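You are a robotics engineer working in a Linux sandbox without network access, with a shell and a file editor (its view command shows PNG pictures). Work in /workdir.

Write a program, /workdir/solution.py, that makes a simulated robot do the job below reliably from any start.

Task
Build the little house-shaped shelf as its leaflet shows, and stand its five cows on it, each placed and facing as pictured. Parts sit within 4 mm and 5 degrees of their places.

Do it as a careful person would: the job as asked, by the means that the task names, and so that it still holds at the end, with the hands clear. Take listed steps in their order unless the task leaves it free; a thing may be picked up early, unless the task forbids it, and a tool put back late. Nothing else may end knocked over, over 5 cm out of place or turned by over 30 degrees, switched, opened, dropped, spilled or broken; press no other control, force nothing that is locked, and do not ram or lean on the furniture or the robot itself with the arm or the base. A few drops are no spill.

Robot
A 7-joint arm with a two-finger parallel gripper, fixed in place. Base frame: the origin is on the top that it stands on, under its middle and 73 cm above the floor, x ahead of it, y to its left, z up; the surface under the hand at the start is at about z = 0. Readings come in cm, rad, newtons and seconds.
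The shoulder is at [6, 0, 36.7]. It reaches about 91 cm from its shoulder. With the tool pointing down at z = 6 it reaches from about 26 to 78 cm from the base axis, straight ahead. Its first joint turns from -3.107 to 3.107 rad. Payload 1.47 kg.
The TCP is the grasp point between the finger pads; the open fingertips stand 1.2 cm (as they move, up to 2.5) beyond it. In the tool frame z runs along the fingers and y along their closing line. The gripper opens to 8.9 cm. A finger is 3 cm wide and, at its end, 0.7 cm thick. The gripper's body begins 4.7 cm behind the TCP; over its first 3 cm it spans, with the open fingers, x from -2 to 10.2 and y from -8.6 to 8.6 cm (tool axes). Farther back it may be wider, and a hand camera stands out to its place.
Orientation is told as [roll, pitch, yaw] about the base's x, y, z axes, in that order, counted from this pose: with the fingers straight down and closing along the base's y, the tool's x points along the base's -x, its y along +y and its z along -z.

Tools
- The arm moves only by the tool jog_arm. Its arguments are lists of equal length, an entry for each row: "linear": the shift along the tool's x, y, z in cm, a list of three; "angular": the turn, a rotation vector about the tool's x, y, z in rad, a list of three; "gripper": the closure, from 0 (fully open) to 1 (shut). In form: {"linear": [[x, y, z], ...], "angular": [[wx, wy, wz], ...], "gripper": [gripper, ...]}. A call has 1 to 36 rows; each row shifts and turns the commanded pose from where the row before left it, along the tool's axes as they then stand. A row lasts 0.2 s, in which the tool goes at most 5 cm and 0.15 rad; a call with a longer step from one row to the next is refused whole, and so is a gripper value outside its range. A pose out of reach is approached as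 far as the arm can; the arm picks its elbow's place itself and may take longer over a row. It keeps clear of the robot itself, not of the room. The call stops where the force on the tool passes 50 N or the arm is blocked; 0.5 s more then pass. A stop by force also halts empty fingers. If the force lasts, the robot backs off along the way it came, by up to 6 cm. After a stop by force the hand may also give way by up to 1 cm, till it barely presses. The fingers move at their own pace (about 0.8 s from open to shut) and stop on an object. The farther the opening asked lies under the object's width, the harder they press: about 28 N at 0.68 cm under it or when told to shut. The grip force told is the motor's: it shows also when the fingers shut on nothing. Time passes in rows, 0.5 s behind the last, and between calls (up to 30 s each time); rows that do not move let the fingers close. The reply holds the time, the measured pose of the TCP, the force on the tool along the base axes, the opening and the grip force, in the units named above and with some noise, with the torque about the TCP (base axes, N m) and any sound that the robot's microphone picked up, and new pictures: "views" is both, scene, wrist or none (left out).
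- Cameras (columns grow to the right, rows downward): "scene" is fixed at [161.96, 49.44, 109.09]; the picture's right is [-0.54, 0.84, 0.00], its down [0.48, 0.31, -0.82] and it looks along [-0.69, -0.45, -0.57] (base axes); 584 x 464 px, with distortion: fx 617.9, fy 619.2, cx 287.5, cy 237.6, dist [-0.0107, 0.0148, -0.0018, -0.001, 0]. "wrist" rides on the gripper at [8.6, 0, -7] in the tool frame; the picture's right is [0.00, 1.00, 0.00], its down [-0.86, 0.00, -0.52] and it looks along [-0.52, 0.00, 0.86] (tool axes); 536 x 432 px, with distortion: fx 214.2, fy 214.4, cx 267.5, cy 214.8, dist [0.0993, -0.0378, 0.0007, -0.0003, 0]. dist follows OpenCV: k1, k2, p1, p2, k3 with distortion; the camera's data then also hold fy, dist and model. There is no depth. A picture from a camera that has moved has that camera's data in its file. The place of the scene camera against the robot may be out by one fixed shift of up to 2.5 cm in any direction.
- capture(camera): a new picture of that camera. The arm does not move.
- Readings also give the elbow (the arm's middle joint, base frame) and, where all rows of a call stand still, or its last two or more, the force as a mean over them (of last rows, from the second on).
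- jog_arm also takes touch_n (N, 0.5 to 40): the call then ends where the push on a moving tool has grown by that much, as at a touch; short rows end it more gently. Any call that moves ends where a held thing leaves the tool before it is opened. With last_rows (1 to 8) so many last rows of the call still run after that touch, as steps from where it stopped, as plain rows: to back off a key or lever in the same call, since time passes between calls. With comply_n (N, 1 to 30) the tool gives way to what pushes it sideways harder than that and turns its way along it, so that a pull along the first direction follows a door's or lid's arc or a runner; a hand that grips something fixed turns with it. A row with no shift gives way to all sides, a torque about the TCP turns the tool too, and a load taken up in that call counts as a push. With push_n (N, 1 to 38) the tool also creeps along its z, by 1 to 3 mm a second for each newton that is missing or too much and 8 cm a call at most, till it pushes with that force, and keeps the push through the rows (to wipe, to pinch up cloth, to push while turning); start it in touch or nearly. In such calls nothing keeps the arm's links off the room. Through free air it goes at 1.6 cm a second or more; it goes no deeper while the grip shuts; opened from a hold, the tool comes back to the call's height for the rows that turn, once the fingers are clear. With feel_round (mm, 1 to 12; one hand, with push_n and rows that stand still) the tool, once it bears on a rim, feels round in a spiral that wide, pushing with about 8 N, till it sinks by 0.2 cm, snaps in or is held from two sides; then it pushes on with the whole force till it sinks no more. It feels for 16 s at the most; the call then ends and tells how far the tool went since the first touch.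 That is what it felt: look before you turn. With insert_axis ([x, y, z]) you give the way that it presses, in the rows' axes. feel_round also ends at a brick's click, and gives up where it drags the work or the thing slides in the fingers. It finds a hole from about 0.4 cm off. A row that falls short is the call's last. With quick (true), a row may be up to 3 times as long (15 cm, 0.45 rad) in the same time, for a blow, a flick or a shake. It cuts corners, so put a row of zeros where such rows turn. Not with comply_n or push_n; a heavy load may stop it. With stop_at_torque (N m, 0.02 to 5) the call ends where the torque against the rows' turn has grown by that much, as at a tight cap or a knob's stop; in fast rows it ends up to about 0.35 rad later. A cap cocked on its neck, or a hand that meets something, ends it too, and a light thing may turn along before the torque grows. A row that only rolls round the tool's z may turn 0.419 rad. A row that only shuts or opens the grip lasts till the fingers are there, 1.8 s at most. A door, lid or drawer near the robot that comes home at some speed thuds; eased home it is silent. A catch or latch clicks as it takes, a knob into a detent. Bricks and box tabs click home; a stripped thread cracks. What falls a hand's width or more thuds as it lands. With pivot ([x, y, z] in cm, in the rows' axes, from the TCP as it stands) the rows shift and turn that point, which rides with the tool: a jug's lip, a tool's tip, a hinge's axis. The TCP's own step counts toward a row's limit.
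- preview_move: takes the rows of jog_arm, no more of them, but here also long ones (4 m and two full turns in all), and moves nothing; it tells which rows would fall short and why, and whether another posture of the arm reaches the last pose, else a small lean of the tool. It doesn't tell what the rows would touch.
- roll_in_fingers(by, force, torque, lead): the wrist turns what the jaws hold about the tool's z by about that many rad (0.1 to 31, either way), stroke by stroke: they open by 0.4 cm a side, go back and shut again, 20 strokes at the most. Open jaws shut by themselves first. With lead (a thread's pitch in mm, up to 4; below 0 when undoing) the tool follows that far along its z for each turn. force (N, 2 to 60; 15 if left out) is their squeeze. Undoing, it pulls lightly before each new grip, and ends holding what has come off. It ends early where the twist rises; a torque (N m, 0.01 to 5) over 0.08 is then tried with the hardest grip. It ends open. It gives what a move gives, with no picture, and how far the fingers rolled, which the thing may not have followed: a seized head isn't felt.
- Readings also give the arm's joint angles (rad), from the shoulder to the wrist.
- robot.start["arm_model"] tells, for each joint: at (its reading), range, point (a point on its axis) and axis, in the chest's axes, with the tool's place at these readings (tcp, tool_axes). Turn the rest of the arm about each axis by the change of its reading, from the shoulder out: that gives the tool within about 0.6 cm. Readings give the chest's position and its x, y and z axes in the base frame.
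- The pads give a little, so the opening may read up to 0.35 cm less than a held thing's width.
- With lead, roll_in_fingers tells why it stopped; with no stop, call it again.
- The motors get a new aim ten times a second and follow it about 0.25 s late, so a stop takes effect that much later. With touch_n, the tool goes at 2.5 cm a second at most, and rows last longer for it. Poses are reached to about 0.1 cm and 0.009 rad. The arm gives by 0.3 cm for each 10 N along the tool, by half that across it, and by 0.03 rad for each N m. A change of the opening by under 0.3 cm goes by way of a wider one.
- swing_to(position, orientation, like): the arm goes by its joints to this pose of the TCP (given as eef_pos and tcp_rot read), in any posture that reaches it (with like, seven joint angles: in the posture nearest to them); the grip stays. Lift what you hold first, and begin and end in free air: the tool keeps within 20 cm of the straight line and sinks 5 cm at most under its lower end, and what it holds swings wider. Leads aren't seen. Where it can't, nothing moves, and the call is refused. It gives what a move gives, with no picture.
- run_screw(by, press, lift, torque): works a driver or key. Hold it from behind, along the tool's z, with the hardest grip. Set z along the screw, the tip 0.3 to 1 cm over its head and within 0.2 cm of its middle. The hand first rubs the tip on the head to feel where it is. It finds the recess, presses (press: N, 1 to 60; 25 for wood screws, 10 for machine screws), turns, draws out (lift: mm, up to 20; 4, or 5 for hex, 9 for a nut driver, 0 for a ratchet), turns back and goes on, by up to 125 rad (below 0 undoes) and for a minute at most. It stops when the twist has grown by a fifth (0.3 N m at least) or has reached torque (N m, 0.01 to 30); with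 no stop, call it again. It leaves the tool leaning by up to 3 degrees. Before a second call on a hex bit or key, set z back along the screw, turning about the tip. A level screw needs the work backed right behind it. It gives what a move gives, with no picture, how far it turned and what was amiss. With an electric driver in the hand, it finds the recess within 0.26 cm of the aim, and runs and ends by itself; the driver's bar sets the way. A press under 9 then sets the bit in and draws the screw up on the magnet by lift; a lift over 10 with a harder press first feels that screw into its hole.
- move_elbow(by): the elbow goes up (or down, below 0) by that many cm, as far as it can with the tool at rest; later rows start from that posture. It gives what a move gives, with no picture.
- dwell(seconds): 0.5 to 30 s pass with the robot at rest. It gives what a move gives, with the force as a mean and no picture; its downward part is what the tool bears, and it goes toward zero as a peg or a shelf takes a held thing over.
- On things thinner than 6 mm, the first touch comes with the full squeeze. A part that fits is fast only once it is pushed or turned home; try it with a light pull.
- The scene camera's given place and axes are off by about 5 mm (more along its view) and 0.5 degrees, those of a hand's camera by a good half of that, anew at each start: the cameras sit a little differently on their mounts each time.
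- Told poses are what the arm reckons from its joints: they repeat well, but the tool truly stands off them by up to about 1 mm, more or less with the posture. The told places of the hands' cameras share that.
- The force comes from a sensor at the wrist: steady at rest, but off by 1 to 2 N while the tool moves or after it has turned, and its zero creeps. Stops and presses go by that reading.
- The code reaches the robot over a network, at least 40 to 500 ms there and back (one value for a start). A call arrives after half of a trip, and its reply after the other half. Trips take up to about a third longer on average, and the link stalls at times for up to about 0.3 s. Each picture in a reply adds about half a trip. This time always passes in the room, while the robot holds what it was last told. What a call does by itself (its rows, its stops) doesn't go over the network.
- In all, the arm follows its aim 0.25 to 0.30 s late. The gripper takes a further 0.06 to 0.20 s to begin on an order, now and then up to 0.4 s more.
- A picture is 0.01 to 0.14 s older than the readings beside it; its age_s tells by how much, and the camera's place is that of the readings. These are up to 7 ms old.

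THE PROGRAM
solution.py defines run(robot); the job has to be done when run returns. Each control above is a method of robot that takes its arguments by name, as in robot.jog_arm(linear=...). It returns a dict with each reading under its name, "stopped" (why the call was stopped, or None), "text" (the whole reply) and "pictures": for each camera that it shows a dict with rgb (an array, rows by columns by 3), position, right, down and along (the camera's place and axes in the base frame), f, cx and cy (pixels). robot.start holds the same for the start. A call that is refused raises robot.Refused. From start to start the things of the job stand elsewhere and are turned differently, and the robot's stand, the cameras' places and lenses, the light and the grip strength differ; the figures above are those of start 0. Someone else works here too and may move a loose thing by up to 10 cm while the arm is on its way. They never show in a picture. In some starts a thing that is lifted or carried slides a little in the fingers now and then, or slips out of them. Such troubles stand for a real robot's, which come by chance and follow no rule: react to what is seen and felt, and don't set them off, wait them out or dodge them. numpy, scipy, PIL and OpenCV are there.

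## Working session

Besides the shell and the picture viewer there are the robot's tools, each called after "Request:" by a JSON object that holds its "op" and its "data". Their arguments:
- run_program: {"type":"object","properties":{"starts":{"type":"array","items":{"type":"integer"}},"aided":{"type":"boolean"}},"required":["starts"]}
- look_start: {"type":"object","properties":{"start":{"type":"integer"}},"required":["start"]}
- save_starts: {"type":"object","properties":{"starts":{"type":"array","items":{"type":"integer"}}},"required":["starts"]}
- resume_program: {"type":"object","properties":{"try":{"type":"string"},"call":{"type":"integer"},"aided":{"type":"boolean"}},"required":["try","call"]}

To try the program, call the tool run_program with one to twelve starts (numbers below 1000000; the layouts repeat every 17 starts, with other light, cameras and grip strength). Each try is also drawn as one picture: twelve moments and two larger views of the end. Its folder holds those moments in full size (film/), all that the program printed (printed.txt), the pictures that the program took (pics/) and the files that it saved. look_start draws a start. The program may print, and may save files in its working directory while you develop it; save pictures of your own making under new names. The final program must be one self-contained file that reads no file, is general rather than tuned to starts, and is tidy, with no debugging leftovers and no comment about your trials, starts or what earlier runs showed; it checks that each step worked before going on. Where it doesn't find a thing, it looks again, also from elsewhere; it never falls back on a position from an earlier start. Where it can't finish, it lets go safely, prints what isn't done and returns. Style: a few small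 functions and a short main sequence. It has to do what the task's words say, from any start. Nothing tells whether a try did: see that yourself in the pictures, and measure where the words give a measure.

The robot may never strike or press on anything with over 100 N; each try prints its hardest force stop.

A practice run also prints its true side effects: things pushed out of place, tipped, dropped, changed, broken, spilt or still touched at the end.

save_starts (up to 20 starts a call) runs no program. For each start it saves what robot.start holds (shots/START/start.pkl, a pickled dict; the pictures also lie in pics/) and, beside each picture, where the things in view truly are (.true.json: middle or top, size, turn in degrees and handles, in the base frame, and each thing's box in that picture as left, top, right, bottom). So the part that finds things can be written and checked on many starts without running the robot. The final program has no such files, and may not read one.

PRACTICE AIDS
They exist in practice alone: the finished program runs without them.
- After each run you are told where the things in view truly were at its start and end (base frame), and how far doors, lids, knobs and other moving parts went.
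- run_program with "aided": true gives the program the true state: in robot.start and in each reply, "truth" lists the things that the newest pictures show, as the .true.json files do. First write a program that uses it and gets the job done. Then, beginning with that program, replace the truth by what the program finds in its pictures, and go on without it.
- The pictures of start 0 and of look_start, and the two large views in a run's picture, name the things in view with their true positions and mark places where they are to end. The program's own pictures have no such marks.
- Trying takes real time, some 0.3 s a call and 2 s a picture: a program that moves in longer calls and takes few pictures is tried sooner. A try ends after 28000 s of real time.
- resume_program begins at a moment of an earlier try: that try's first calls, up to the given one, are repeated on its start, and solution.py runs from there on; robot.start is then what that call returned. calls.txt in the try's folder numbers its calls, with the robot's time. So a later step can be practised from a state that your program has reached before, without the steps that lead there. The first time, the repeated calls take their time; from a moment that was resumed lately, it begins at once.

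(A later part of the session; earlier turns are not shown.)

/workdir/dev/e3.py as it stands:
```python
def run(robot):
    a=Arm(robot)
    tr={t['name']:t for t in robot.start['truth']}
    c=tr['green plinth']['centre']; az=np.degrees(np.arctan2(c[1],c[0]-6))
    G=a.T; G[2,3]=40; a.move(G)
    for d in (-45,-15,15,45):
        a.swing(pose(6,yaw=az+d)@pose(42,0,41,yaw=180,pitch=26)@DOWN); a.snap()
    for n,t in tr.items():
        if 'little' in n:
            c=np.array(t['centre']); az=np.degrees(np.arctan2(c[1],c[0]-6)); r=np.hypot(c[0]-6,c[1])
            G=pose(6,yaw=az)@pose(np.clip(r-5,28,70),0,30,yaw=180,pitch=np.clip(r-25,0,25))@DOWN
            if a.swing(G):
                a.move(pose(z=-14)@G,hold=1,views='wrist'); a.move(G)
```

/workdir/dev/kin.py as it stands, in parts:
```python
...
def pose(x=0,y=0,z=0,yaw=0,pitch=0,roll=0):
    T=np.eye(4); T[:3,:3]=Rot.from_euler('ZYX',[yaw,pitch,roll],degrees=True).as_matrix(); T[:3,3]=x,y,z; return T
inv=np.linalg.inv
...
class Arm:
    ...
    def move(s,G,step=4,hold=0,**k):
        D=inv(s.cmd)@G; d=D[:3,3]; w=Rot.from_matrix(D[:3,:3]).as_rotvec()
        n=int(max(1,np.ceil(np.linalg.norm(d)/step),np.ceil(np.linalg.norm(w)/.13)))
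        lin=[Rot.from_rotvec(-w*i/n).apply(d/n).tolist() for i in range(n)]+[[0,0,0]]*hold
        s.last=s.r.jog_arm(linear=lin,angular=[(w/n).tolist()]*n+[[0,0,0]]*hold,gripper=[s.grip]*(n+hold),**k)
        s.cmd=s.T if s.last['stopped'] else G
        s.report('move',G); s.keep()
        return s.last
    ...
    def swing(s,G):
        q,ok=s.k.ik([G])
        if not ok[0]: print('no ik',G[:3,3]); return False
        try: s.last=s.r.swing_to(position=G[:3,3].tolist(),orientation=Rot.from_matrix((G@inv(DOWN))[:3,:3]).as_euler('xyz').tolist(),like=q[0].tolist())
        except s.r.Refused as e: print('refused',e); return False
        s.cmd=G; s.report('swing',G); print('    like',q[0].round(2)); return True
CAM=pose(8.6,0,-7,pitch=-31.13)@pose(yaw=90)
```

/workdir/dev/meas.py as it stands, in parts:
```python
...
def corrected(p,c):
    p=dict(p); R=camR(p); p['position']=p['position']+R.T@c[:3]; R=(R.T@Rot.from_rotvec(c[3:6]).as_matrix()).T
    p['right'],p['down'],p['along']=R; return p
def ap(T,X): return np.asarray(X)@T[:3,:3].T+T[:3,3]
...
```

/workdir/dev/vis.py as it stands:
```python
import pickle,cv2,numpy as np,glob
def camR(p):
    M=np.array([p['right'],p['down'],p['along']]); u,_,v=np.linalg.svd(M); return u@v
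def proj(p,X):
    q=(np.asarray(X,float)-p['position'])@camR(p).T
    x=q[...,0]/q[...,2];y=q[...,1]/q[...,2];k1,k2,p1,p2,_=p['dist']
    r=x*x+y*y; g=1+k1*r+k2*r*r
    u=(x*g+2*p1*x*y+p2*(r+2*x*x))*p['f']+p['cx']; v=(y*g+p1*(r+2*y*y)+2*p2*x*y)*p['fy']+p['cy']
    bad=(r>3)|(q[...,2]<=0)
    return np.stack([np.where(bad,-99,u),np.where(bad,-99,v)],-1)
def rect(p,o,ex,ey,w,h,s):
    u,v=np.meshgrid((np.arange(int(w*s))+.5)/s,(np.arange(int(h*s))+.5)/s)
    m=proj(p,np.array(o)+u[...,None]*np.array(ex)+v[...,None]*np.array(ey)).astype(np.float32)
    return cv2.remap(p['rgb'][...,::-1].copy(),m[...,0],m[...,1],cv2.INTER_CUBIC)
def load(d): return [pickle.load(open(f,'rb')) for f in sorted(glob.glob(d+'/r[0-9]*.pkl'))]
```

```bash
cd /workdir; cat >> dev/e3.py <<'E'
    P=inv(pose(*tr['green plinth']['centre'],yaw=tr['green plinth']['yaw']))
    for n,t in tr.items():
        c=np.array(t['centre'])
        if 'little' in n and (P@[*c,1])[1]<-12 and 37<np.hypot(*c[:2])<60:
            for i,yaw in enumerate(range(-165,180,30)):
                tilt=(62,45,62,10)[i%4]
                G=pose(*c,yaw=yaw)@pose(roll=180+tilt)@pose(z=-(13 if tilt>50 else 14 if tilt>20 else 16))@inv(CAM)
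                H=G.copy(); H[2,3]=20
                if a.swing(H):
                    a.move(G,hold=1,views='wrist'); a.move(H)
LOG=open('log.txt','w')
import builtins
def print(*a): builtins.print(*a,file=LOG,flush=True)
E
cat dev/kin.py dev/e3.py > solution.py; python3 -c "
from solution import *
import builtins
for tilt,d in ((62,13),(45,14),(10,16)): builtins.print((pose(0,0,2.4)@pose(roll=180+tilt)@pose(z=-d)@inv(CAM)).round(2))
"; rm log.txt
```

```text
[[ 0.    1.    0.   -0.  ]
 [-0.05 -0.    1.   -4.02]
 [ 1.   -0.    0.05  0.3 ]
 [ 0.    0.    0.    1.  ]]
[[ 0.    1.    0.   -0.  ]
 [ 0.24 -0.    0.97 -5.17]
 [ 0.97 -0.   -0.24  2.27]
 [ 0.    0.    0.    1.  ]]
[[ 0.    1.    0.   -0.  ]
 [ 0.75 -0.    0.66 -4.65]
 [ 0.66 -0.   -0.75  7.23]
 [ 0.    0.    0.    1.  ]]
```

```bash
cd /workdir; sed -i 's/roll=180+tilt/roll=180-tilt/' dev/e3.py; cat dev/kin.py dev/e3.py > solution.py; python3 -c "
from solution import *
import builtins
for tilt,d in ((62,13),(45,14),(10,16)): builtins.print((pose(0,0,2.4)@pose(roll=180-tilt)@pose(z=-d)@inv(CAM)).round(2)[2])
"; rm log.txt
```

```text
[-0.51  0.   -0.86  6.91]
[-0.24  0.   -0.97  7.57]
[ 0.36  0.   -0.93  8.53]
```

Request:
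{"op": "run_program", "data": {"starts": [2,3,5,6,9,12,13,15], "aided": true}}

```text
start 2: the program ran to its end; ended at 37 s after 24 calls; force stops 0; side effects: none; picture: runs/008_start2/film.png
truly, at the start (base frame, cm): green plinth middle [40.3, -26.5, 1.1], turned -171.0 degrees; grooved side board middle [70.5, -13.6, 1.7], turned 90.0 degrees; grooved side board middle [61.5, -13.7, 1.7], turned 90.0 degrees; pointed back slat middle [20.8, -24.7, 1.3], turned 169.0 degrees; pointed back slat middle [14.2, -23.4, 1.3], turned 169.0 degrees; pointed back slat middle [7.6, -22.2, 1.3], turned 169.0 degrees; sliding shelf board middle [35.5, -3.8, 0.5], turned -149.0 degrees; slotted top board middle [73.0, -38.7, 0.5], turned 133.0 degrees; gable roof middle [11.6, -39.0, 5.6], turned 179.0 degrees; little black cow middle [35.0, -38.2, 2.4], turned 90.0 degrees; little pink cow middle [60.6, -27.8, 2.4], turned 86.0 degrees; little brown cow middle [27.9, -38.9, 2.4], turned 90.0 degrees; little white cow middle [39.7, -39.3, 2.4], turned -91.0 degrees; little yellow cow middle [48.8, -37.2, 2.4], turned 82.0 degrees; pine batten frame middle [66.0, -13.5, 0.5], turned -180.0 degrees
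truly, at the end (base frame, cm): green plinth middle [40.3, -26.5, 1.1], turned -171.0 degrees; grooved side board middle [70.5, -13.6, 1.7], turned 90.0 degrees; grooved side board middle [61.5, -13.7, 1.7], turned 90.0 degrees; pointed back slat middle [20.8, -24.7, 1.3], turned 169.0 degrees; pointed back slat middle [14.2, -23.4, 1.3], turned 169.0 degrees; pointed back slat middle [7.6, -22.2, 1.3], turned 169.0 degrees; sliding shelf board middle [35.5, -3.8, 0.5], turned -149.0 degrees; slotted top board middle [73.0, -38.7, 0.5], turned 133.0 degrees; gable roof middle [11.6, -39.0, 5.6], turned 179.0 degrees; little black cow middle [35.0, -38.2, 2.4], turned 90.0 degrees; little pink cow middle [60.6, -27.8, 2.4], turned 86.0 degrees; little brown cow middle [27.9, -38.9, 2.4], turned 90.0 degrees; little white cow middle [39.7, -39.3, 2.4], turned -91.0 degrees; little yellow cow middle [48.8, -37.2, 2.4], turned 82.0 degrees; cow shelf leaflet middle [40.1, -54.5, 13.3], turned -180.0 degrees; pine batten frame middle [66.0, -13.5, 0.5], turned -180.0 degrees

start 3: the program ran to its end; ended at 94 s after 54 calls; force stops 0; side effects: none; picture: runs/008_start3/film.png
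truly, at the start (base frame, cm): green plinth middle [44.6, -27.3, 1.1], turned -177.0 degrees; grooved side board middle [77.6, -17.1, 1.7], turned 103.0 degrees; grooved side board middle [68.8, -19.2, 1.7], turned 103.0 degrees; pointed back slat middle [25.3, -17.7, 1.3], turned -178.0 degrees; pointed back slat middle [18.6, -18.0, 1.3], turned -178.0 degrees; pointed back slat middle [11.9, -18.2, 1.3], turned -178.0 degrees; sliding shelf board middle [55.8, -6.7, 0.5], turned 88.0 degrees; slotted top board middle [74.9, -36.4, 0.5], turned -180.0 degrees; gable roof middle [20.7, -37.4, 5.6], turned -179.0 degrees; little black cow middle [38.1, -3.8, 2.4], turned -32.0 degrees; little pink cow middle [70.6, -45.5, 2.4], turned -150.0 degrees; little brown cow middle [36.5, -17.6, 2.4], turned -145.0 degrees; little white cow middle [37.3, -38.7, 2.4], turned 110.0 degrees; little yellow cow middle [46.3, -39.2, 2.4], turned 1.0 degrees; cow shelf leaflet middle [43.7, -53.9, 13.3], turned -179.0 degrees; pine batten frame middle [18.6, -17.7, 0.5], turned -178.0 degrees
truly, at the end (base frame, cm): green plinth middle [44.6, -27.3, 1.1], turned -177.0 degrees; grooved side board middle [77.6, -17.1, 1.7], turned 103.0 degrees; grooved side board middle [68.8, -19.2, 1.7], turned 103.0 degrees; pointed back slat middle [25.3, -17.7, 1.3], turned -178.0 degrees; pointed back slat middle [18.6, -18.0, 1.3], turned -178.0 degrees; pointed back slat middle [11.9, -18.2, 1.3], turned -178.0 degrees; sliding shelf board middle [55.8, -6.7, 0.5], turned 88.0 degrees; slotted top board middle [74.9, -36.4, 0.5], turned -180.0 degrees; gable roof middle [20.7, -37.4, 5.6], turned -179.0 degrees; little black cow middle [38.1, -3.8, 2.4], turned -32.0 degrees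; little pink cow middle [70.6, -45.5, 2.4], turned -150.0 degrees; little brown cow middle [36.5, -17.6, 2.4], turned -145.0 degrees; little white cow middle [37.3, -38.7, 2.4], turned 110.0 degrees; little yellow cow middle [46.3, -39.2, 2.4], turned 1.0 degrees; pine batten frame middle [18.6, -17.7, 0.5], turned -178.0 degrees; pine batten frame middle [73.2, -18.0, 0.5], turned -167.0 degrees

start 5: the program ran to its end; ended at 93 s after 57 calls; force stops 0; side effects: none; picture: runs/008_start5/film.png
truly, at the start (base frame, cm): green plinth middle [40.8, -29.1, 1.1], turned -175.0 degrees; grooved side board middle [71.2, -25.9, 1.7], turned 107.0 degrees; grooved side board middle [62.6, -28.5, 1.7], turned 107.0 degrees; pointed back slat middle [18.9, -21.6, 1.3], turned -169.0 degrees; pointed back slat middle [12.3, -22.9, 1.3], turned -169.0 degrees; pointed back slat middle [5.7, -24.1, 1.3], turned -169.0 degrees; sliding shelf board middle [39.0, -12.4, 0.5], turned -40.0 degrees; slotted top board middle [62.2, -46.2, 0.5], turned 175.0 degrees; gable roof middle [8.4, -42.4, 5.6], turned 179.0 degrees; little black cow middle [35.8, -46.1, 2.4], turned -92.0 degrees; little pink cow middle [44.6, -42.1, 2.4], turned 16.0 degrees; little brown cow middle [27.6, -41.4, 2.4], turned 108.0 degrees; little white cow middle [34.9, -39.3, 2.4], turned -5.0 degrees; little yellow cow middle [53.5, -13.6, 2.4], turned -62.0 degrees; pine batten frame middle [12.3, -22.6, 0.5], turned -169.0 degrees; pine batten frame middle [66.9, -27.0, 0.5], turned -163.0 degrees
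truly, at the end (base frame, cm): green plinth middle [40.8, -29.1, 1.1], turned -175.0 degrees; grooved side board middle [71.2, -25.9, 1.7], turned 107.0 degrees; grooved side board middle [62.6, -28.5, 1.7], turned 107.0 degrees; pointed back slat middle [18.9, -21.6, 1.3], turned -169.0 degrees; pointed back slat middle [12.3, -22.9, 1.3], turned -169.0 degrees; pointed back slat middle [5.7, -24.1, 1.3], turned -169.0 degrees; sliding shelf board middle [39.0, -12.4, 0.5], turned -40.0 degrees; slotted top board middle [62.2, -46.2, 0.5], turned 175.0 degrees; gable roof middle [8.4, -42.4, 5.6], turned 179.0 degrees; little black cow middle [35.8, -46.1, 2.4], turned -92.0 degrees; little pink cow middle [44.6, -42.1, 2.4], turned 16.0 degrees; little brown cow middle [27.6, -41.4, 2.4], turned 108.0 degrees; little white cow middle [34.9, -39.3, 2.4], turned -5.0 degrees; little yellow cow middle [54.0, -19.2, 2.4], turned -65.0 degrees; pine batten frame middle [66.9, -27.0, 0.5], turned -163.0 degrees

start 6: the program ran to its end; ended at 46 s after 24 calls; force stops 0; side effects: none; picture: runs/008_start6/film.png
truly, at the start (base frame, cm): green plinth middle [34.9, -27.7, 1.1], turned 176.0 degrees; grooved side board middle [64.2, -22.9, 1.7], turned 82.0 degrees; grooved side board middle [55.3, -21.6, 1.7], turned 82.0 degrees; pointed back slat middle [17.4, -22.0, 1.3], turned 177.0 degrees; pointed back slat middle [10.7, -21.6, 1.3], turned 177.0 degrees; pointed back slat middle [4.0, -21.2, 1.3], turned 177.0 degrees; sliding shelf board middle [32.3, -11.4, 0.5], turned 151.0 degrees; slotted top board middle [65.0, -40.8, 0.5], turned 180.0 degrees; gable roof middle [8.5, -42.5, 5.6], turned -180.0 degrees; little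 black cow middle [63.9, -55.3, 2.4], turned -4.0 degrees; little pink cow middle [46.2, -37.8, 2.4], turned 99.0 degrees; little brown cow middle [2.5, -49.4, 2.4], turned -151.0 degrees; little white cow middle [31.4, -41.4, 2.4], turned 6.0 degrees; little yellow cow middle [45.7, -44.8, 2.4], turned 147.0 degrees; cow shelf leaflet middle [34.0, -61.1, 13.3], turned -178.0 degrees; pine batten frame middle [10.7, -21.3, 0.5], turned 177.0 degrees
truly, at the end (base frame, cm): green plinth middle [34.9, -27.7, 1.1], turned 176.0 degrees; grooved side board middle [64.2, -22.9, 1.7], turned 82.0 degrees; grooved side board middle [55.3, -21.6, 1.7], turned 82.0 degrees; pointed back slat middle [17.4, -22.0, 1.3], turned 177.0 degrees; pointed back slat middle [10.7, -21.6, 1.3], turned 177.0 degrees; pointed back slat middle [4.0, -21.2, 1.3], turned 177.0 degrees; sliding shelf board middle [32.3, -11.4, 0.5], turned 151.0 degrees; slotted top board middle [65.0, -40.8, 0.5], turned 180.0 degrees; gable roof middle [8.5, -42.5, 5.6], turned -180.0 degrees; little black cow middle [63.9, -55.3, 2.4], turned -4.0 degrees; little pink cow middle [46.2, -37.8, 2.4], turned 99.0 degrees; little brown cow middle [2.5, -49.4, 2.4], turned -151.0 degrees; little white cow middle [31.4, -41.4, 2.4], turned 6.0 degrees; little yellow cow middle [45.7, -44.8, 2.4], turned 147.0 degrees; cow shelf leaflet middle [34.0, -61.1, 13.3], turned -178.0 degrees; pine batten frame middle [59.8, -22.1, 0.5], turned 172.0 degrees

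start 9: the program ran to its end; ended at 31 s after 22 calls; force stops 0; side effects: none; picture: runs/008_start9/film.png
truly, at the start (base frame, cm): green plinth middle [31.1, -39.4, 1.1], turned -91.0 degrees; grooved side board middle [26.1, -7.8, 1.7], turned 180.0 degrees; grooved side board middle [26.1, -16.8, 1.7], turned 180.0 degrees; pointed back slat middle [19.9, -58.9, 1.3], turned -108.0 degrees; pointed back slat middle [17.8, -65.3, 1.3], turned -108.0 degrees; pointed back slat middle [15.7, -71.6, 1.3], turned -108.0 degrees; sliding shelf board middle [19.9, -41.5, 0.5], turned -92.0 degrees; slotted top board middle [46.6, -9.1, 0.5], turned 89.0 degrees; gable roof middle [42.9, -72.6, 5.6], turned 105.0 degrees; little black cow middle [39.8, -46.9, 2.4], turned -105.0 degrees; little pink cow middle [36.0, -24.0, 2.4], turned -162.0 degrees; little brown cow middle [38.5, -56.2, 2.4], turned -14.0 degrees; little white cow middle [44.9, -38.4, 2.4], turned 75.0 degrees; little yellow cow middle [11.4, -31.4, 2.4], turned -124.0 degrees; pine batten frame middle [17.6, -65.2, 0.5], turned -108.0 degrees; pine batten frame middle [25.9, -12.3, 0.5], turned -90.0 degrees
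truly, at the end (base frame, cm): green plinth middle [31.1, -39.4, 1.1], turned -91.0 degrees; grooved side board middle [26.1, -7.8, 1.7], turned 180.0 degrees; grooved side board middle [26.1, -16.8, 1.7], turned 180.0 degrees; pointed back slat middle [19.9, -58.9, 1.3], turned -108.0 degrees; pointed back slat middle [17.8, -65.3, 1.3], turned -108.0 degrees; pointed back slat middle [15.7, -71.6, 1.3], turned -108.0 degrees; sliding shelf board middle [19.9, -41.5, 0.5], turned -92.0 degrees; slotted top board middle [46.6, -9.1, 0.5], turned 89.0 degrees; gable roof middle [42.9, -72.6, 5.6], turned 105.0 degrees; little black cow middle [39.8, -46.9, 2.4], turned -105.0 degrees; little pink cow middle [36.0, -24.0, 2.4], turned -162.0 degrees; little brown cow middle [38.5, -56.2, 2.4], turned -14.0 degrees; little white cow middle [44.9, -38.4, 2.4], turned 75.0 degrees; little yellow cow middle [11.4, -31.4, 2.4], turned -124.0 degrees; cow shelf leaflet middle [60.9, -39.5, 13.3], turned -90.0 degrees; pine batten frame middle [25.9, -12.3, 0.5], turned -90.0 degrees

start 12: the program ran to its end; ended at 107 s after 57 calls; force stops 0; side effects: none; picture: runs/008_start12/film.png
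truly, at the start (base frame, cm): green plinth middle [49.1, -31.8, 1.1], turned 179.0 degrees; grooved side board middle [81.8, -22.3, 1.7], turned 90.0 degrees; grooved side board middle [72.8, -22.3, 1.7], turned 90.0 degrees; pointed back slat middle [31.8, -23.4, 1.3], turned 164.0 degrees; pointed back slat middle [25.4, -21.6, 1.3], turned 164.0 degrees; pointed back slat middle [18.9, -19.8, 1.3], turned 164.0 degrees; sliding shelf board middle [55.5, -20.3, 0.5], turned 179.0 degrees; slotted top board middle [76.2, -40.5, 0.5], turned 154.0 degrees; gable roof middle [19.0, -53.8, 5.6], turned -84.0 degrees; little black cow middle [26.8, -42.8, 2.4], turned 89.0 degrees; little pink cow middle [60.4, -42.5, 2.4], turned 90.0 degrees; little brown cow middle [45.9, -11.7, 2.4], turned -125.0 degrees; little white cow middle [54.3, -41.6, 2.4], turned 143.0 degrees; little yellow cow middle [32.8, -37.2, 2.4], turned -77.0 degrees; starred arch middle [-1.0, -31.0, 3.2], turned -90.0 degrees; red plinth middle [-10.0, -31.0, 0.6], turned -90.0 degrees
truly, at the end (base frame, cm): green plinth middle [49.1, -31.8, 1.1], turned 179.0 degrees; grooved side board middle [81.8, -22.3, 1.7], turned 90.0 degrees; grooved side board middle [72.8, -22.3, 1.7], turned 90.0 degrees; pointed back slat middle [31.8, -23.4, 1.3], turned 164.0 degrees; pointed back slat middle [25.4, -21.6, 1.3], turned 164.0 degrees; pointed back slat middle [18.9, -19.8, 1.3], turned 164.0 degrees; sliding shelf board middle [55.5, -20.3, 0.5], turned 179.0 degrees; slotted top board middle [76.2, -40.5, 0.5], turned 154.0 degrees; gable roof middle [19.0, -53.8, 5.6], turned -84.0 degrees; little black cow middle [26.8, -42.8, 2.4], turned 89.0 degrees; little pink cow middle [60.4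, -42.5, 2.4], turned 90.0 degrees; little brown cow middle [45.9, -11.7, 2.4], turned -125.0 degrees; little white cow middle [54.3, -41.6, 2.4], turned 143.0 degrees; little yellow cow middle [32.8, -37.2, 2.4], turned -77.0 degrees; pine batten frame middle [25.4, -21.3, 0.5], turned 164.0 degrees; pine batten frame middle [77.4, -22.1, 0.5], turned 180.0 degrees

start 13: the program ran to its end; ended at 108 s after 60 calls; force stops 1, the hardest at 50 N; side effects: none; picture: runs/008_start13/film.png
truly, at the start (base frame, cm): green plinth middle [41.6, -6.2, 1.1], turned -134.0 degrees; grooved side board middle [23.6, 9.0, 1.7], turned -128.0 degrees; grooved side board middle [30.6, 3.4, 1.7], turned -128.0 degrees; pointed back slat middle [52.9, -29.7, 1.3], turned -30.0 degrees; pointed back slat middle [58.7, -33.0, 1.3], turned -30.0 degrees; pointed back slat middle [64.6, -36.3, 1.3], turned -30.0 degrees; sliding shelf board middle [44.7, -19.2, 0.5], turned 56.0 degrees; slotted top board middle [40.5, 17.5, 0.5], turned -49.0 degrees; gable roof middle [78.0, -16.1, 5.6], turned 129.0 degrees; little black cow middle [63.0, 1.9, 2.4], turned -119.0 degrees; little pink cow middle [53.8, -9.4, 2.4], turned 163.0 degrees; little brown cow middle [63.3, -5.8, 2.4], turned -130.0 degrees; little white cow middle [46.7, 27.8, 2.4], turned 153.0 degrees; little yellow cow middle [55.7, 5.8, 2.4], turned 153.0 degrees; pine batten frame middle [58.6, -33.3, 0.5], turned -30.0 degrees; pine batten frame middle [27.0, 6.1, 0.5], turned -38.0 degrees
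truly, at the end (base frame, cm): green plinth middle [41.6, -6.2, 1.1], turned -134.0 degrees; grooved side board middle [23.6, 9.0, 1.7], turned -128.0 degrees; grooved side board middle [30.6, 3.4, 1.7], turned -128.0 degrees; pointed back slat middle [52.9, -29.7, 1.3], turned -30.0 degrees; pointed back slat middle [58.7, -33.0, 1.3], turned -30.0 degrees; pointed back slat middle [64.6, -36.3, 1.3], turned -30.0 degrees; sliding shelf board middle [44.7, -19.2, 0.5], turned 56.0 degrees; slotted top board middle [40.5, 17.5, 0.5], turned -49.0 degrees; gable roof middle [78.0, -16.1, 5.6], turned 129.0 degrees; little black cow middle [63.0, 1.9, 2.4], turned -119.0 degrees; little pink cow middle [53.8, -9.4, 2.4], turned 163.0 degrees; little brown cow middle [63.3, -5.8, 2.4], turned -130.0 degrees; little white cow middle [46.7, 27.8, 2.4], turned 153.0 degrees; little yellow cow middle [55.7, 5.8, 2.4], turned 153.0 degrees; cow shelf leaflet middle [73.3, 16.8, 13.3], turned -47.0 degrees; pine batten frame middle [27.0, 6.1, 0.5], turned -38.0 degrees

start 15: the program ran to its end; ended at 39 s after 24 calls; force stops 0; side effects: none; picture: runs/008_start15/film.png
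truly, at the start (base frame, cm): green plinth middle [54.0, -32.4, 1.1], turned 175.0 degrees; grooved side board middle [82.3, -16.8, 1.7], turned 60.0 degrees; grooved side board middle [74.5, -12.4, 1.7], turned 60.0 degrees; pointed back slat middle [34.6, -20.9, 1.3], turned -178.0 degrees; pointed back slat middle [27.9, -21.1, 1.3], turned -178.0 degrees; pointed back slat middle [21.2, -21.3, 1.3], turned -178.0 degrees; sliding shelf board middle [57.6, -10.2, 0.5], turned 52.0 degrees; slotted top board middle [75.7, -43.6, 0.5], turned -175.0 degrees; gable roof middle [27.0, -41.8, 5.6], turned 174.0 degrees; little black cow middle [21.1, -52.2, 2.4], turned -102.0 degrees; little pink cow middle [84.1, -30.3, 2.4], turned 107.0 degrees; little brown cow middle [46.8, -45.0, 2.4], turned -26.0 degrees; little white cow middle [56.0, -44.6, 2.4], turned 97.0 degrees; little yellow cow middle [60.9, -42.4, 2.4], turned 95.0 degrees; starred arch middle [4.0, -31.0, 3.2], turned -90.0 degrees; red plinth middle [-5.0, -31.0, 0.6], turned -90.0 degrees
truly, at the end (base frame, cm): green plinth middle [54.0, -32.4, 1.1], turned 175.0 degrees; grooved side board middle [82.3, -16.8, 1.7], turned 60.0 degrees; grooved side board middle [74.5, -12.4, 1.7], turned 60.0 degrees; pointed back slat middle [34.6, -20.9, 1.3], turned -178.0 degrees; pointed back slat middle [27.9, -21.1, 1.3], turned -178.0 degrees; pointed back slat middle [21.2, -21.3, 1.3], turned -178.0 degrees; sliding shelf board middle [57.6, -10.2, 0.5], turned 52.0 degrees; slotted top board middle [75.7, -43.6, 0.5], turned -175.0 degrees; gable roof middle [27.0, -41.8, 5.6], turned 174.0 degrees; little black cow middle [21.1, -52.2, 2.4], turned -102.0 degrees; little pink cow middle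 [84.1, -30.3, 2.4], turned 107.0 degrees; little brown cow middle [46.8, -45.0, 2.4], turned -26.0 degrees; little white cow middle [56.0, -44.6, 2.4], turned 97.0 degrees; little yellow cow middle [60.9, -42.4, 2.4], turned 95.0 degrees; cow shelf leaflet middle [54.2, -60.5, 13.3], turned -179.0 degrees; pine batten frame middle [78.5, -14.4, 0.5], turned 150.0 degrees
```

```bash
cd /workdir; ls -ld --time-style=full-iso runs/008*; grep -e 'no ik' -e refused runs/008*/log.txt; python3 -c "
import sys; sys.path.insert(0,'dev')
from vis import *
ims=[r['pictures']['wrist']['rgb'][:,:,::-1] for d in ('007_start4','007_start7','008_start15') for r in load('runs/'+d)[:4]]
cv2.imwrite('v/a.png',np.vstack([np.hstack(ims[i:i+4]) for i in range(0,len(ims),4)]))
"
```

```text
drwxr-xr-x 4 agent agent 4096 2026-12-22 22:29:39.820013674 +0000 runs/008_start12
drwxr-xr-x 4 agent agent 4096 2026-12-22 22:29:43.024013773 +0000 runs/008_start13
drwxr-xr-x 4 agent agent 4096 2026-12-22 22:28:17.884011141 +0000 runs/008_start15
drwxr-xr-x 4 agent agent 4096 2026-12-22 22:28:17.356011125 +0000 runs/008_start2
drwxr-xr-x 4 agent agent 4096 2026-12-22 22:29:35.016013526 +0000 runs/008_start3
drwxr-xr-x 4 agent agent 4096 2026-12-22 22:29:13.728012867 +0000 runs/008_start5
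drwxr-xr-x 4 agent agent 4096 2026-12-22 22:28:21.644011257 +0000 runs/008_start6
drwxr-xr-x 4 agent agent 4096 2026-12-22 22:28:31.596011565 +0000 runs/008_start9
runs/008_start12/log.txt:no ik [ 45.41220188 -11.56929489  20.        ]
runs/008_start3/log.txt:no ik [35.47267147 -4.50399056 20.        ]
runs/008_start3/log.txt:no ik [37.61220188 -3.66929489 20.        ]
runs/008_start5/log.txt:no ik [ 53.01220188 -13.46929489  20.        ]
runs/008_start9/log.txt:refused it found no way there; nothing moved
```

View /workdir/v/a.png

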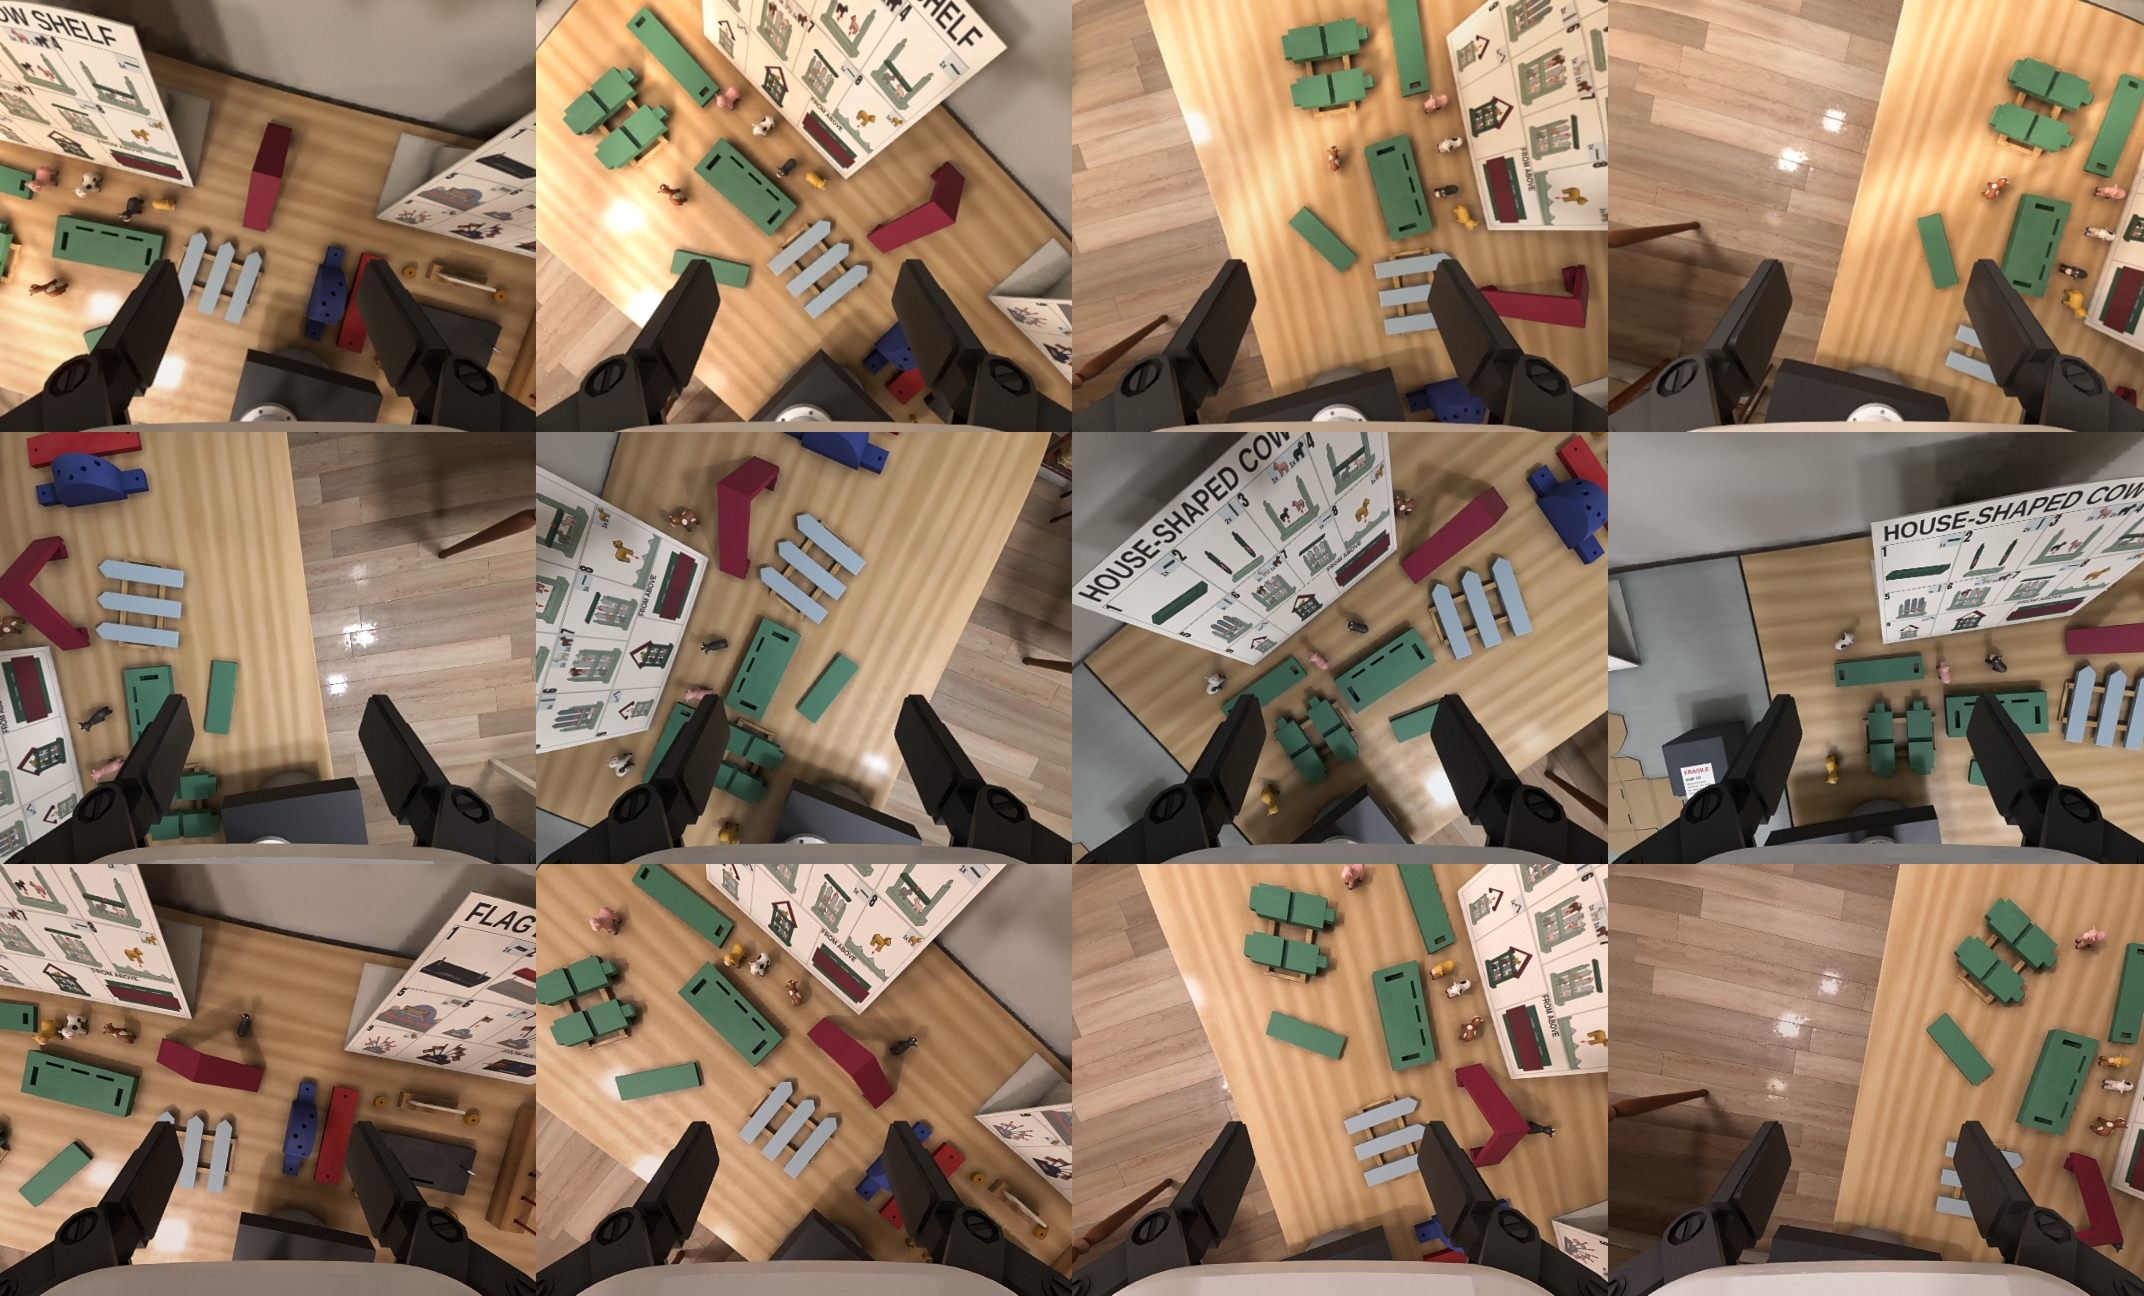

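```bash
cd /workdir; grep -v -e None -e like runs/008_start13/log.txt | cut -c1-300; grep -B2 -A1 refused runs/008_start9/log.txt | cut -c1-200; python3 -c "
import sys; sys.path.insert(0,'dev')
from vis import *
print([(r['clock'],r['eef_pos'],[t['centre'] for t in r['truth'] if 'yellow' in t['name']]) for r in load('runs/008_start5')][3:12])
ims=[]
for d,n in (('3','black'),('5','yellow'),('12','brown'),('13','white')):
  rs=load('runs/008_start'+d)[9:19]; row=[]
  for r in rs:
    p=r['pictures']['wrist']; row.append(cv2.resize(p['rgb'][215-60:215+60,268-60:268+60,::-1],(200,200),interpolation=cv2.INTER_CUBIC))
  ims.append(np.hstack(row))
cv2.imwrite('v/a.png',np.vstack(ims))
"
```

```text
move [46.83 27.31  6.91] err [-0.16  0.04  1.2 ] [-0.002  0.008  0.005] stopped in row 5: the force on the tool passed its limit at 50 N (the readings are from after the stop); the commanded pose is now the measured one [-1.8, -0.9, -0.1] 8.87 41.5 [0.32 0.54 0.13 2.15 0.96 0.58 0.89]
move [ 41.34 -34.89  16.  ] err [ 0.05  0.05 -0.02] [-0.003  0.001  0.001] None [-1.8, 0.0, -0.3] 8.89 29.2 [-0.78  0.24 -0.    2.51 -0.06 -0.05  0.05]
move [ 41.34 -34.89  30.  ] err [-0.   -0.01  0.06] [-0.003 -0.002  0.002] None [-1.9, 0.0, -0.5] 8.89 30.8 [-0.81 -0.12  0.03  2.43  0.    0.39 -0.  ]
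refused it found no way there; nothing moved
[(10.2, [47.8, 3.73, 41.02], [[53.5, -13.6, 2.4]]), (15.4, [33.1, -41.9, 16.08], [[53.5, -13.6, 2.4]]), (21.6, [41.19, -38.38, 16.03], [[53.5, -13.6, 2.4]]), (25.8, [25.29, -36.92, 16.02], [[53.5, -13.6, 2.4]]), (29.8, [31.91, -35.27, 16.03], [[53.5, -13.6, 2.4]]), (35.9, [48.74, -12.29, 16.0], [[53.5, -13.6, 2.4]]), (40.6, [53.6, -14.09, 6.85], [[54.0, -19.2, 2.4]]), (44.8, [53.44, -13.5, 7.49], [[54.0, -19.2, 2.4]]), (49.1, [53.96, -13.7, 6.85], [[54.0, -19.2, 2.4]])]
```

View /workdir/v/a.png

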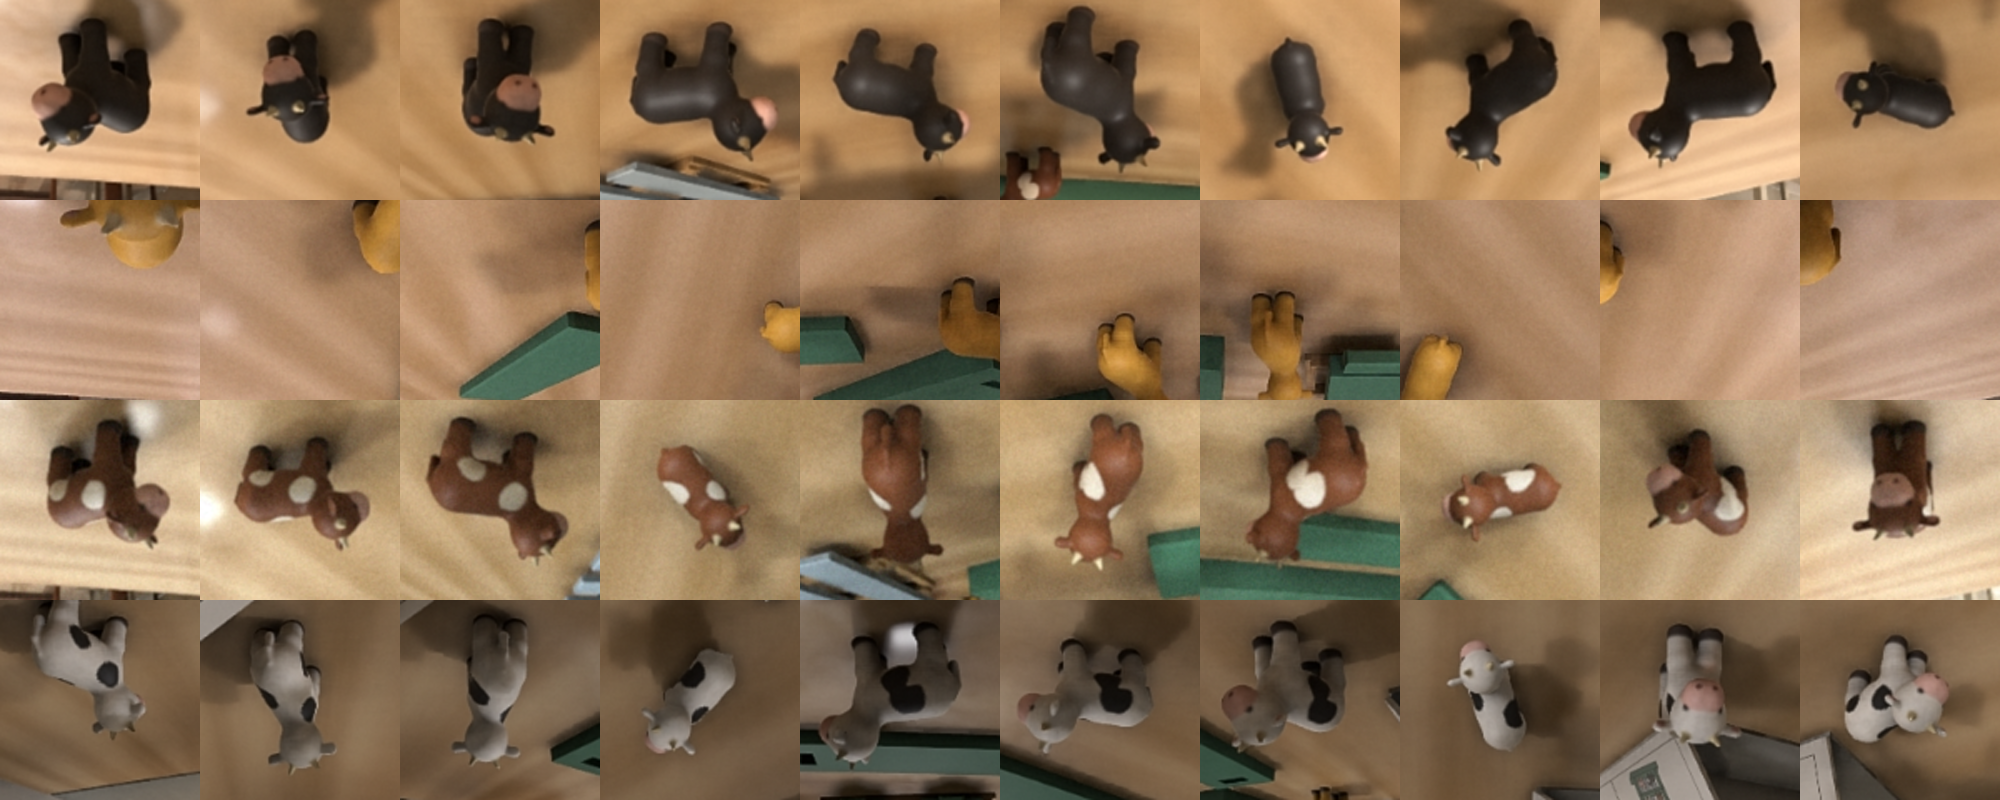

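```bash
cd /workdir; cat > dev/cowfit.py <<'E'
from meas import *
rs=load('runs/008_start3')[9:]
P=[r['pictures']['wrist'] for r in rs]
def spheres(x):
    # each solid: hull of spheres
    S=[[(x['b0'],0,x['bz0'],x['br0']),(x['b1'],0,x['bz1'],x['br1'])],
       [(x['hx'],0,x['hz'],x['hr']),(x['mx'],0,x['mz'],x['mr'])],
       [(x['b1'],0,x['bz1'],x['nr']),(x['hx'],0,x['hz'],x['nr'])]]
    for s in (-1,1):
        S+=[[(x['l0'],s*x['ly'],x['lz'],x['lr']),(x['u0'],s*x['uy'],1.8,x['ur'])],[(x['l1'],s*x['ly'],x['lz'],x['lr']),(x['u1'],s*x['uy'],1.8,x['ur'])]]
    S+=[[(x['ex'],-x['ey'],x['ez'],x['er']),(x['ex'],x['ey'],x['ez'],x['er'])]]
    return np.array(S)
x0=dict(x=38.1,y=-3.8,yaw=-32,b0=-1.4,b1=.4,bz0=2.4,bz1=2.4,br0=1.,br1=1.,hx=1.55,hz=3.6,hr=.85,mx=2.1,mz=3.3,mr=.55,nr=.65,l0=-1.7,l1=.7,u0=-1.6,u1=.6,ly=.55,uy=.5,lz=.3,lr=.45,ur=.55,ex=1.4,ey=1.2,ez=3.9,er=.2,**{'c%d'%i:0 for i in range(6)})
px=[];M=[]
for p in P:
    v,u=np.mgrid[160:270,213:323]; rgb=p['rgb'][160:270,213:323].astype(float)+4
    n=cv2.undistortPoints(np.stack([u,v],-1).reshape(-1,1,2).astype(float),np.array([[p['f'],0,p['cx']],[0,p['fy'],p['cy']],[0,0,1]]),p['dist'])[:,0]
    d=np.c_[n,np.ones(len(n))]; px.append(d/np.linalg.norm(d,axis=1)[:,None])
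    y=rgb[...,1]-rgb[...,2]; bg=cv2.dilate(y,np.ones((5,5)))
    m=(np.log(rgb[...,1]/rgb[...,2])<.25)|(y<.5*bg)
    M.append(m.ravel()*1.)
def sd(x,p,d):
    q=corrected(p,np.array([x['c%d'%i] for i in range(6)])); T=pose(x['x'],x['y'],0,x['yaw']); S=spheres(x)
    t=np.linspace(0,1,9)[None,:,None]; B=(S[:,:1]*(1-t)+S[:,1:]*t).reshape(-1,4)
    C=(ap(T,B[:,:3])-q['position'])@camR(q).T
    return (np.sqrt(np.maximum((C*C).sum(1)-(d@C.T)**2,0))-B[:,3]).min(1)
x=dict(x0)
for free,s in ((['x','y','yaw','c0','c1'],.15),([k for k in x0 if k not in('c2','c3','c4','c5')],.04)):
    f=lambda v:np.concatenate([1/(1+np.exp(np.clip(sd({**x,**dict(zip(free,v))},p,d)/s,-30,30)))-m for p,d,m in zip(P,px,M)]+[(v-[x0[k] for k in free])*np.array([100 if k in'xy' else 2 for k in free])])
    r=least_squares(f,[x[k] for k in free],max_nfev=20); x.update(zip(free,r.x))
print({k:round(float(v),2) for k,v in x.items()})
ims=[]
for p,d,m in zip(P,px,M):
    im=cv2.resize(p['rgb'][160:270,213:323,::-1],(200,200)); s=cv2.resize(sd(x,p,d).reshape(110,110),(200,200))
    im[np.abs(s)<.02]=(0,255,0); ims.append(im)
row=[]
for i in (0,7,9,11,13):
    p=pickle.load(open(f'shots/{i}/start.pkl','rb'))['pictures']['scene']
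    im=rect(p,[-40,40,10],[1,0,0],[0,-1,0],80,80,5); im[::50,::3]=(255,255,0); im[::3,::50]=(255,255,0); im[200]=im[:,200]=(0,0,255); row.append(im)
cv2.imwrite('v/a.png',np.vstack([np.hstack(ims),np.hstack(row)]))
E
python3 dev/cowfit.py
```

```text
{'x': 38.13, 'y': -3.75, 'yaw': -32.7, 'b0': -1.58, 'b1': 0.2, 'bz0': 2.52, 'bz1': 2.74, 'br0': 0.89, 'br1': 0.78, 'hx': 1.24, 'hz': 3.99, 'hr': 0.74, 'mx': 2.03, 'mz': 3.75, 'mr': 0.54, 'nr': 0.42, 'l0': -1.91, 'l1': 0.7, 'u0': -1.98, 'u1': 0.73, 'ly': 0.84, 'uy': 0.83, 'lz': 0.22, 'lr': 0.11, 'ur': 0.13, 'ex': 1.4, 'ey': 1.14, 'ez': 4.24, 'er': 0.17, 'c0': -0.04, 'c1': 0.2, 'c2': 0.0, 'c3': 0.0, 'c4': 0.0, 'c5': 0.0}
```

View /workdir/v/a.png

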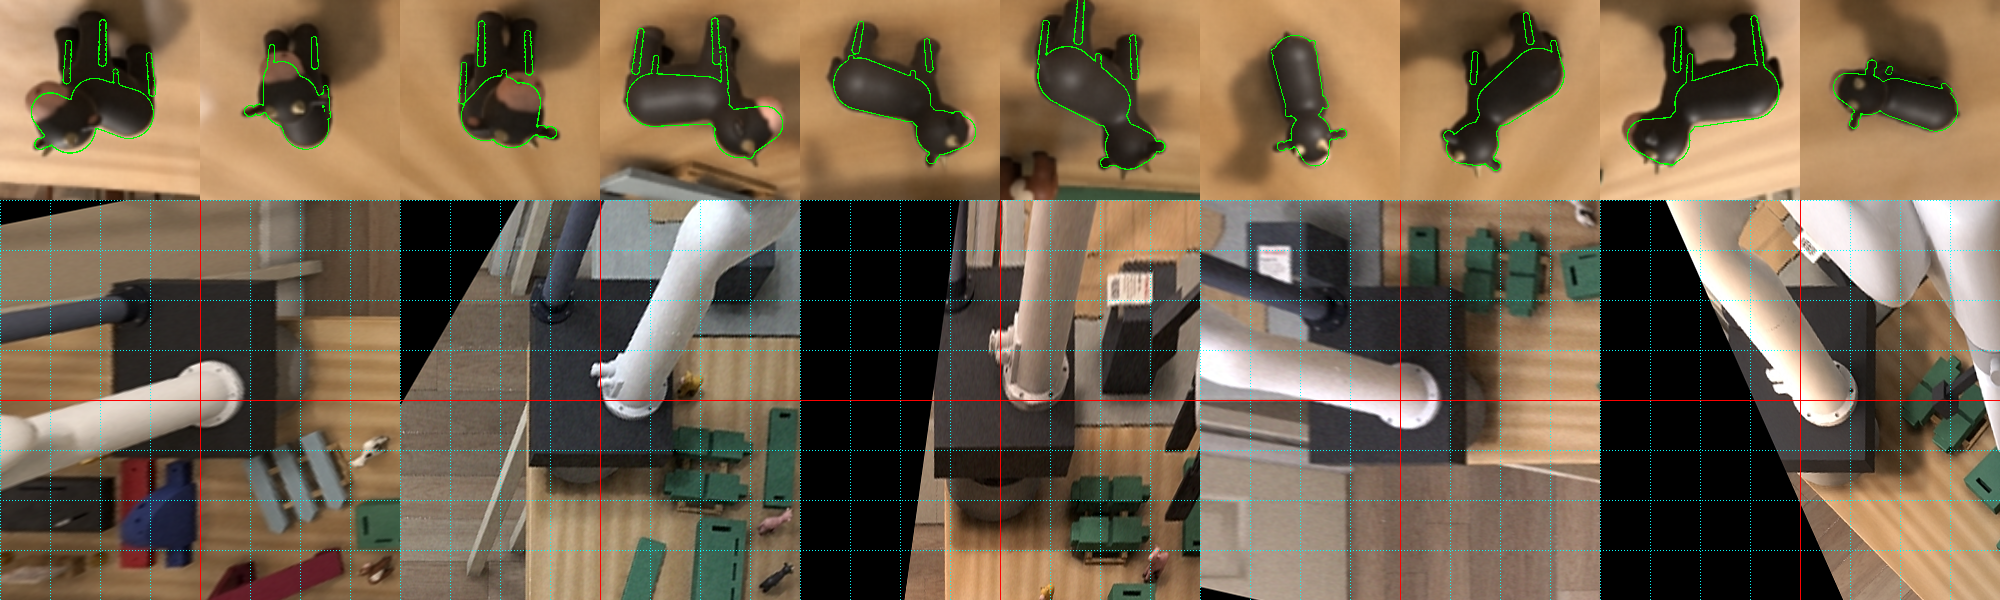

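```bash
cd /workdir; python3 - <<'E'
s=open('dev/cowfit.py').read()
s=s.replace("m=(np.log(rgb[...,1]/rgb[...,2])<.25)|(y<.5*bg)","bg=cv2.dilate(rgb[...,0],np.ones((5,5))); lo=cv2.erode(rgb[...,0],np.ones((5,5)))\n    m=((rgb[...,0]<.5*(bg+lo))&(lo<60)&(bg>1.5*lo))|(rgb[...,0]<48)|(np.log(rgb[...,1]/rgb[...,2])<.2)|((rgb[...,0]-rgb[...,1]>1.7*y)&(rgb[...,0]>90))")
s=s.replace("else 2 for","else 8 for").replace("np.vstack([np.hstack(ims),np.hstack(row)])","np.vstack([np.hstack(ims),np.hstack([cv2.resize(m.reshape(110,110)*255,(200,200))[...,None].repeat(3,2).astype(np.uint8) for m in M])])")
open('dev/cowfit.py','w').write(s)
E
python3 dev/cowfit.py
```

```text
{'x': 38.09, 'y': -3.81, 'yaw': -31.82, 'b0': -1.46, 'b1': 0.44, 'bz0': 2.39, 'bz1': 2.38, 'br0': 0.98, 'br1': 0.93, 'hx': 1.39, 'hz': 3.8, 'hr': 0.87, 'mx': 2.1, 'mz': 3.52, 'mr': 0.56, 'nr': 0.67, 'l0': -1.61, 'l1': 0.93, 'u0': -1.77, 'u1': 0.61, 'ly': 0.54, 'uy': 0.46, 'lz': 0.35, 'lr': 0.5, 'ur': 0.51, 'ex': 1.39, 'ey': 1.19, 'ez': 4.26, 'er': 0.17, 'c0': -0.0, 'c1': 0.21, 'c2': 0.0, 'c3': 0.0, 'c4': 0.0, 'c5': 0.0}
```

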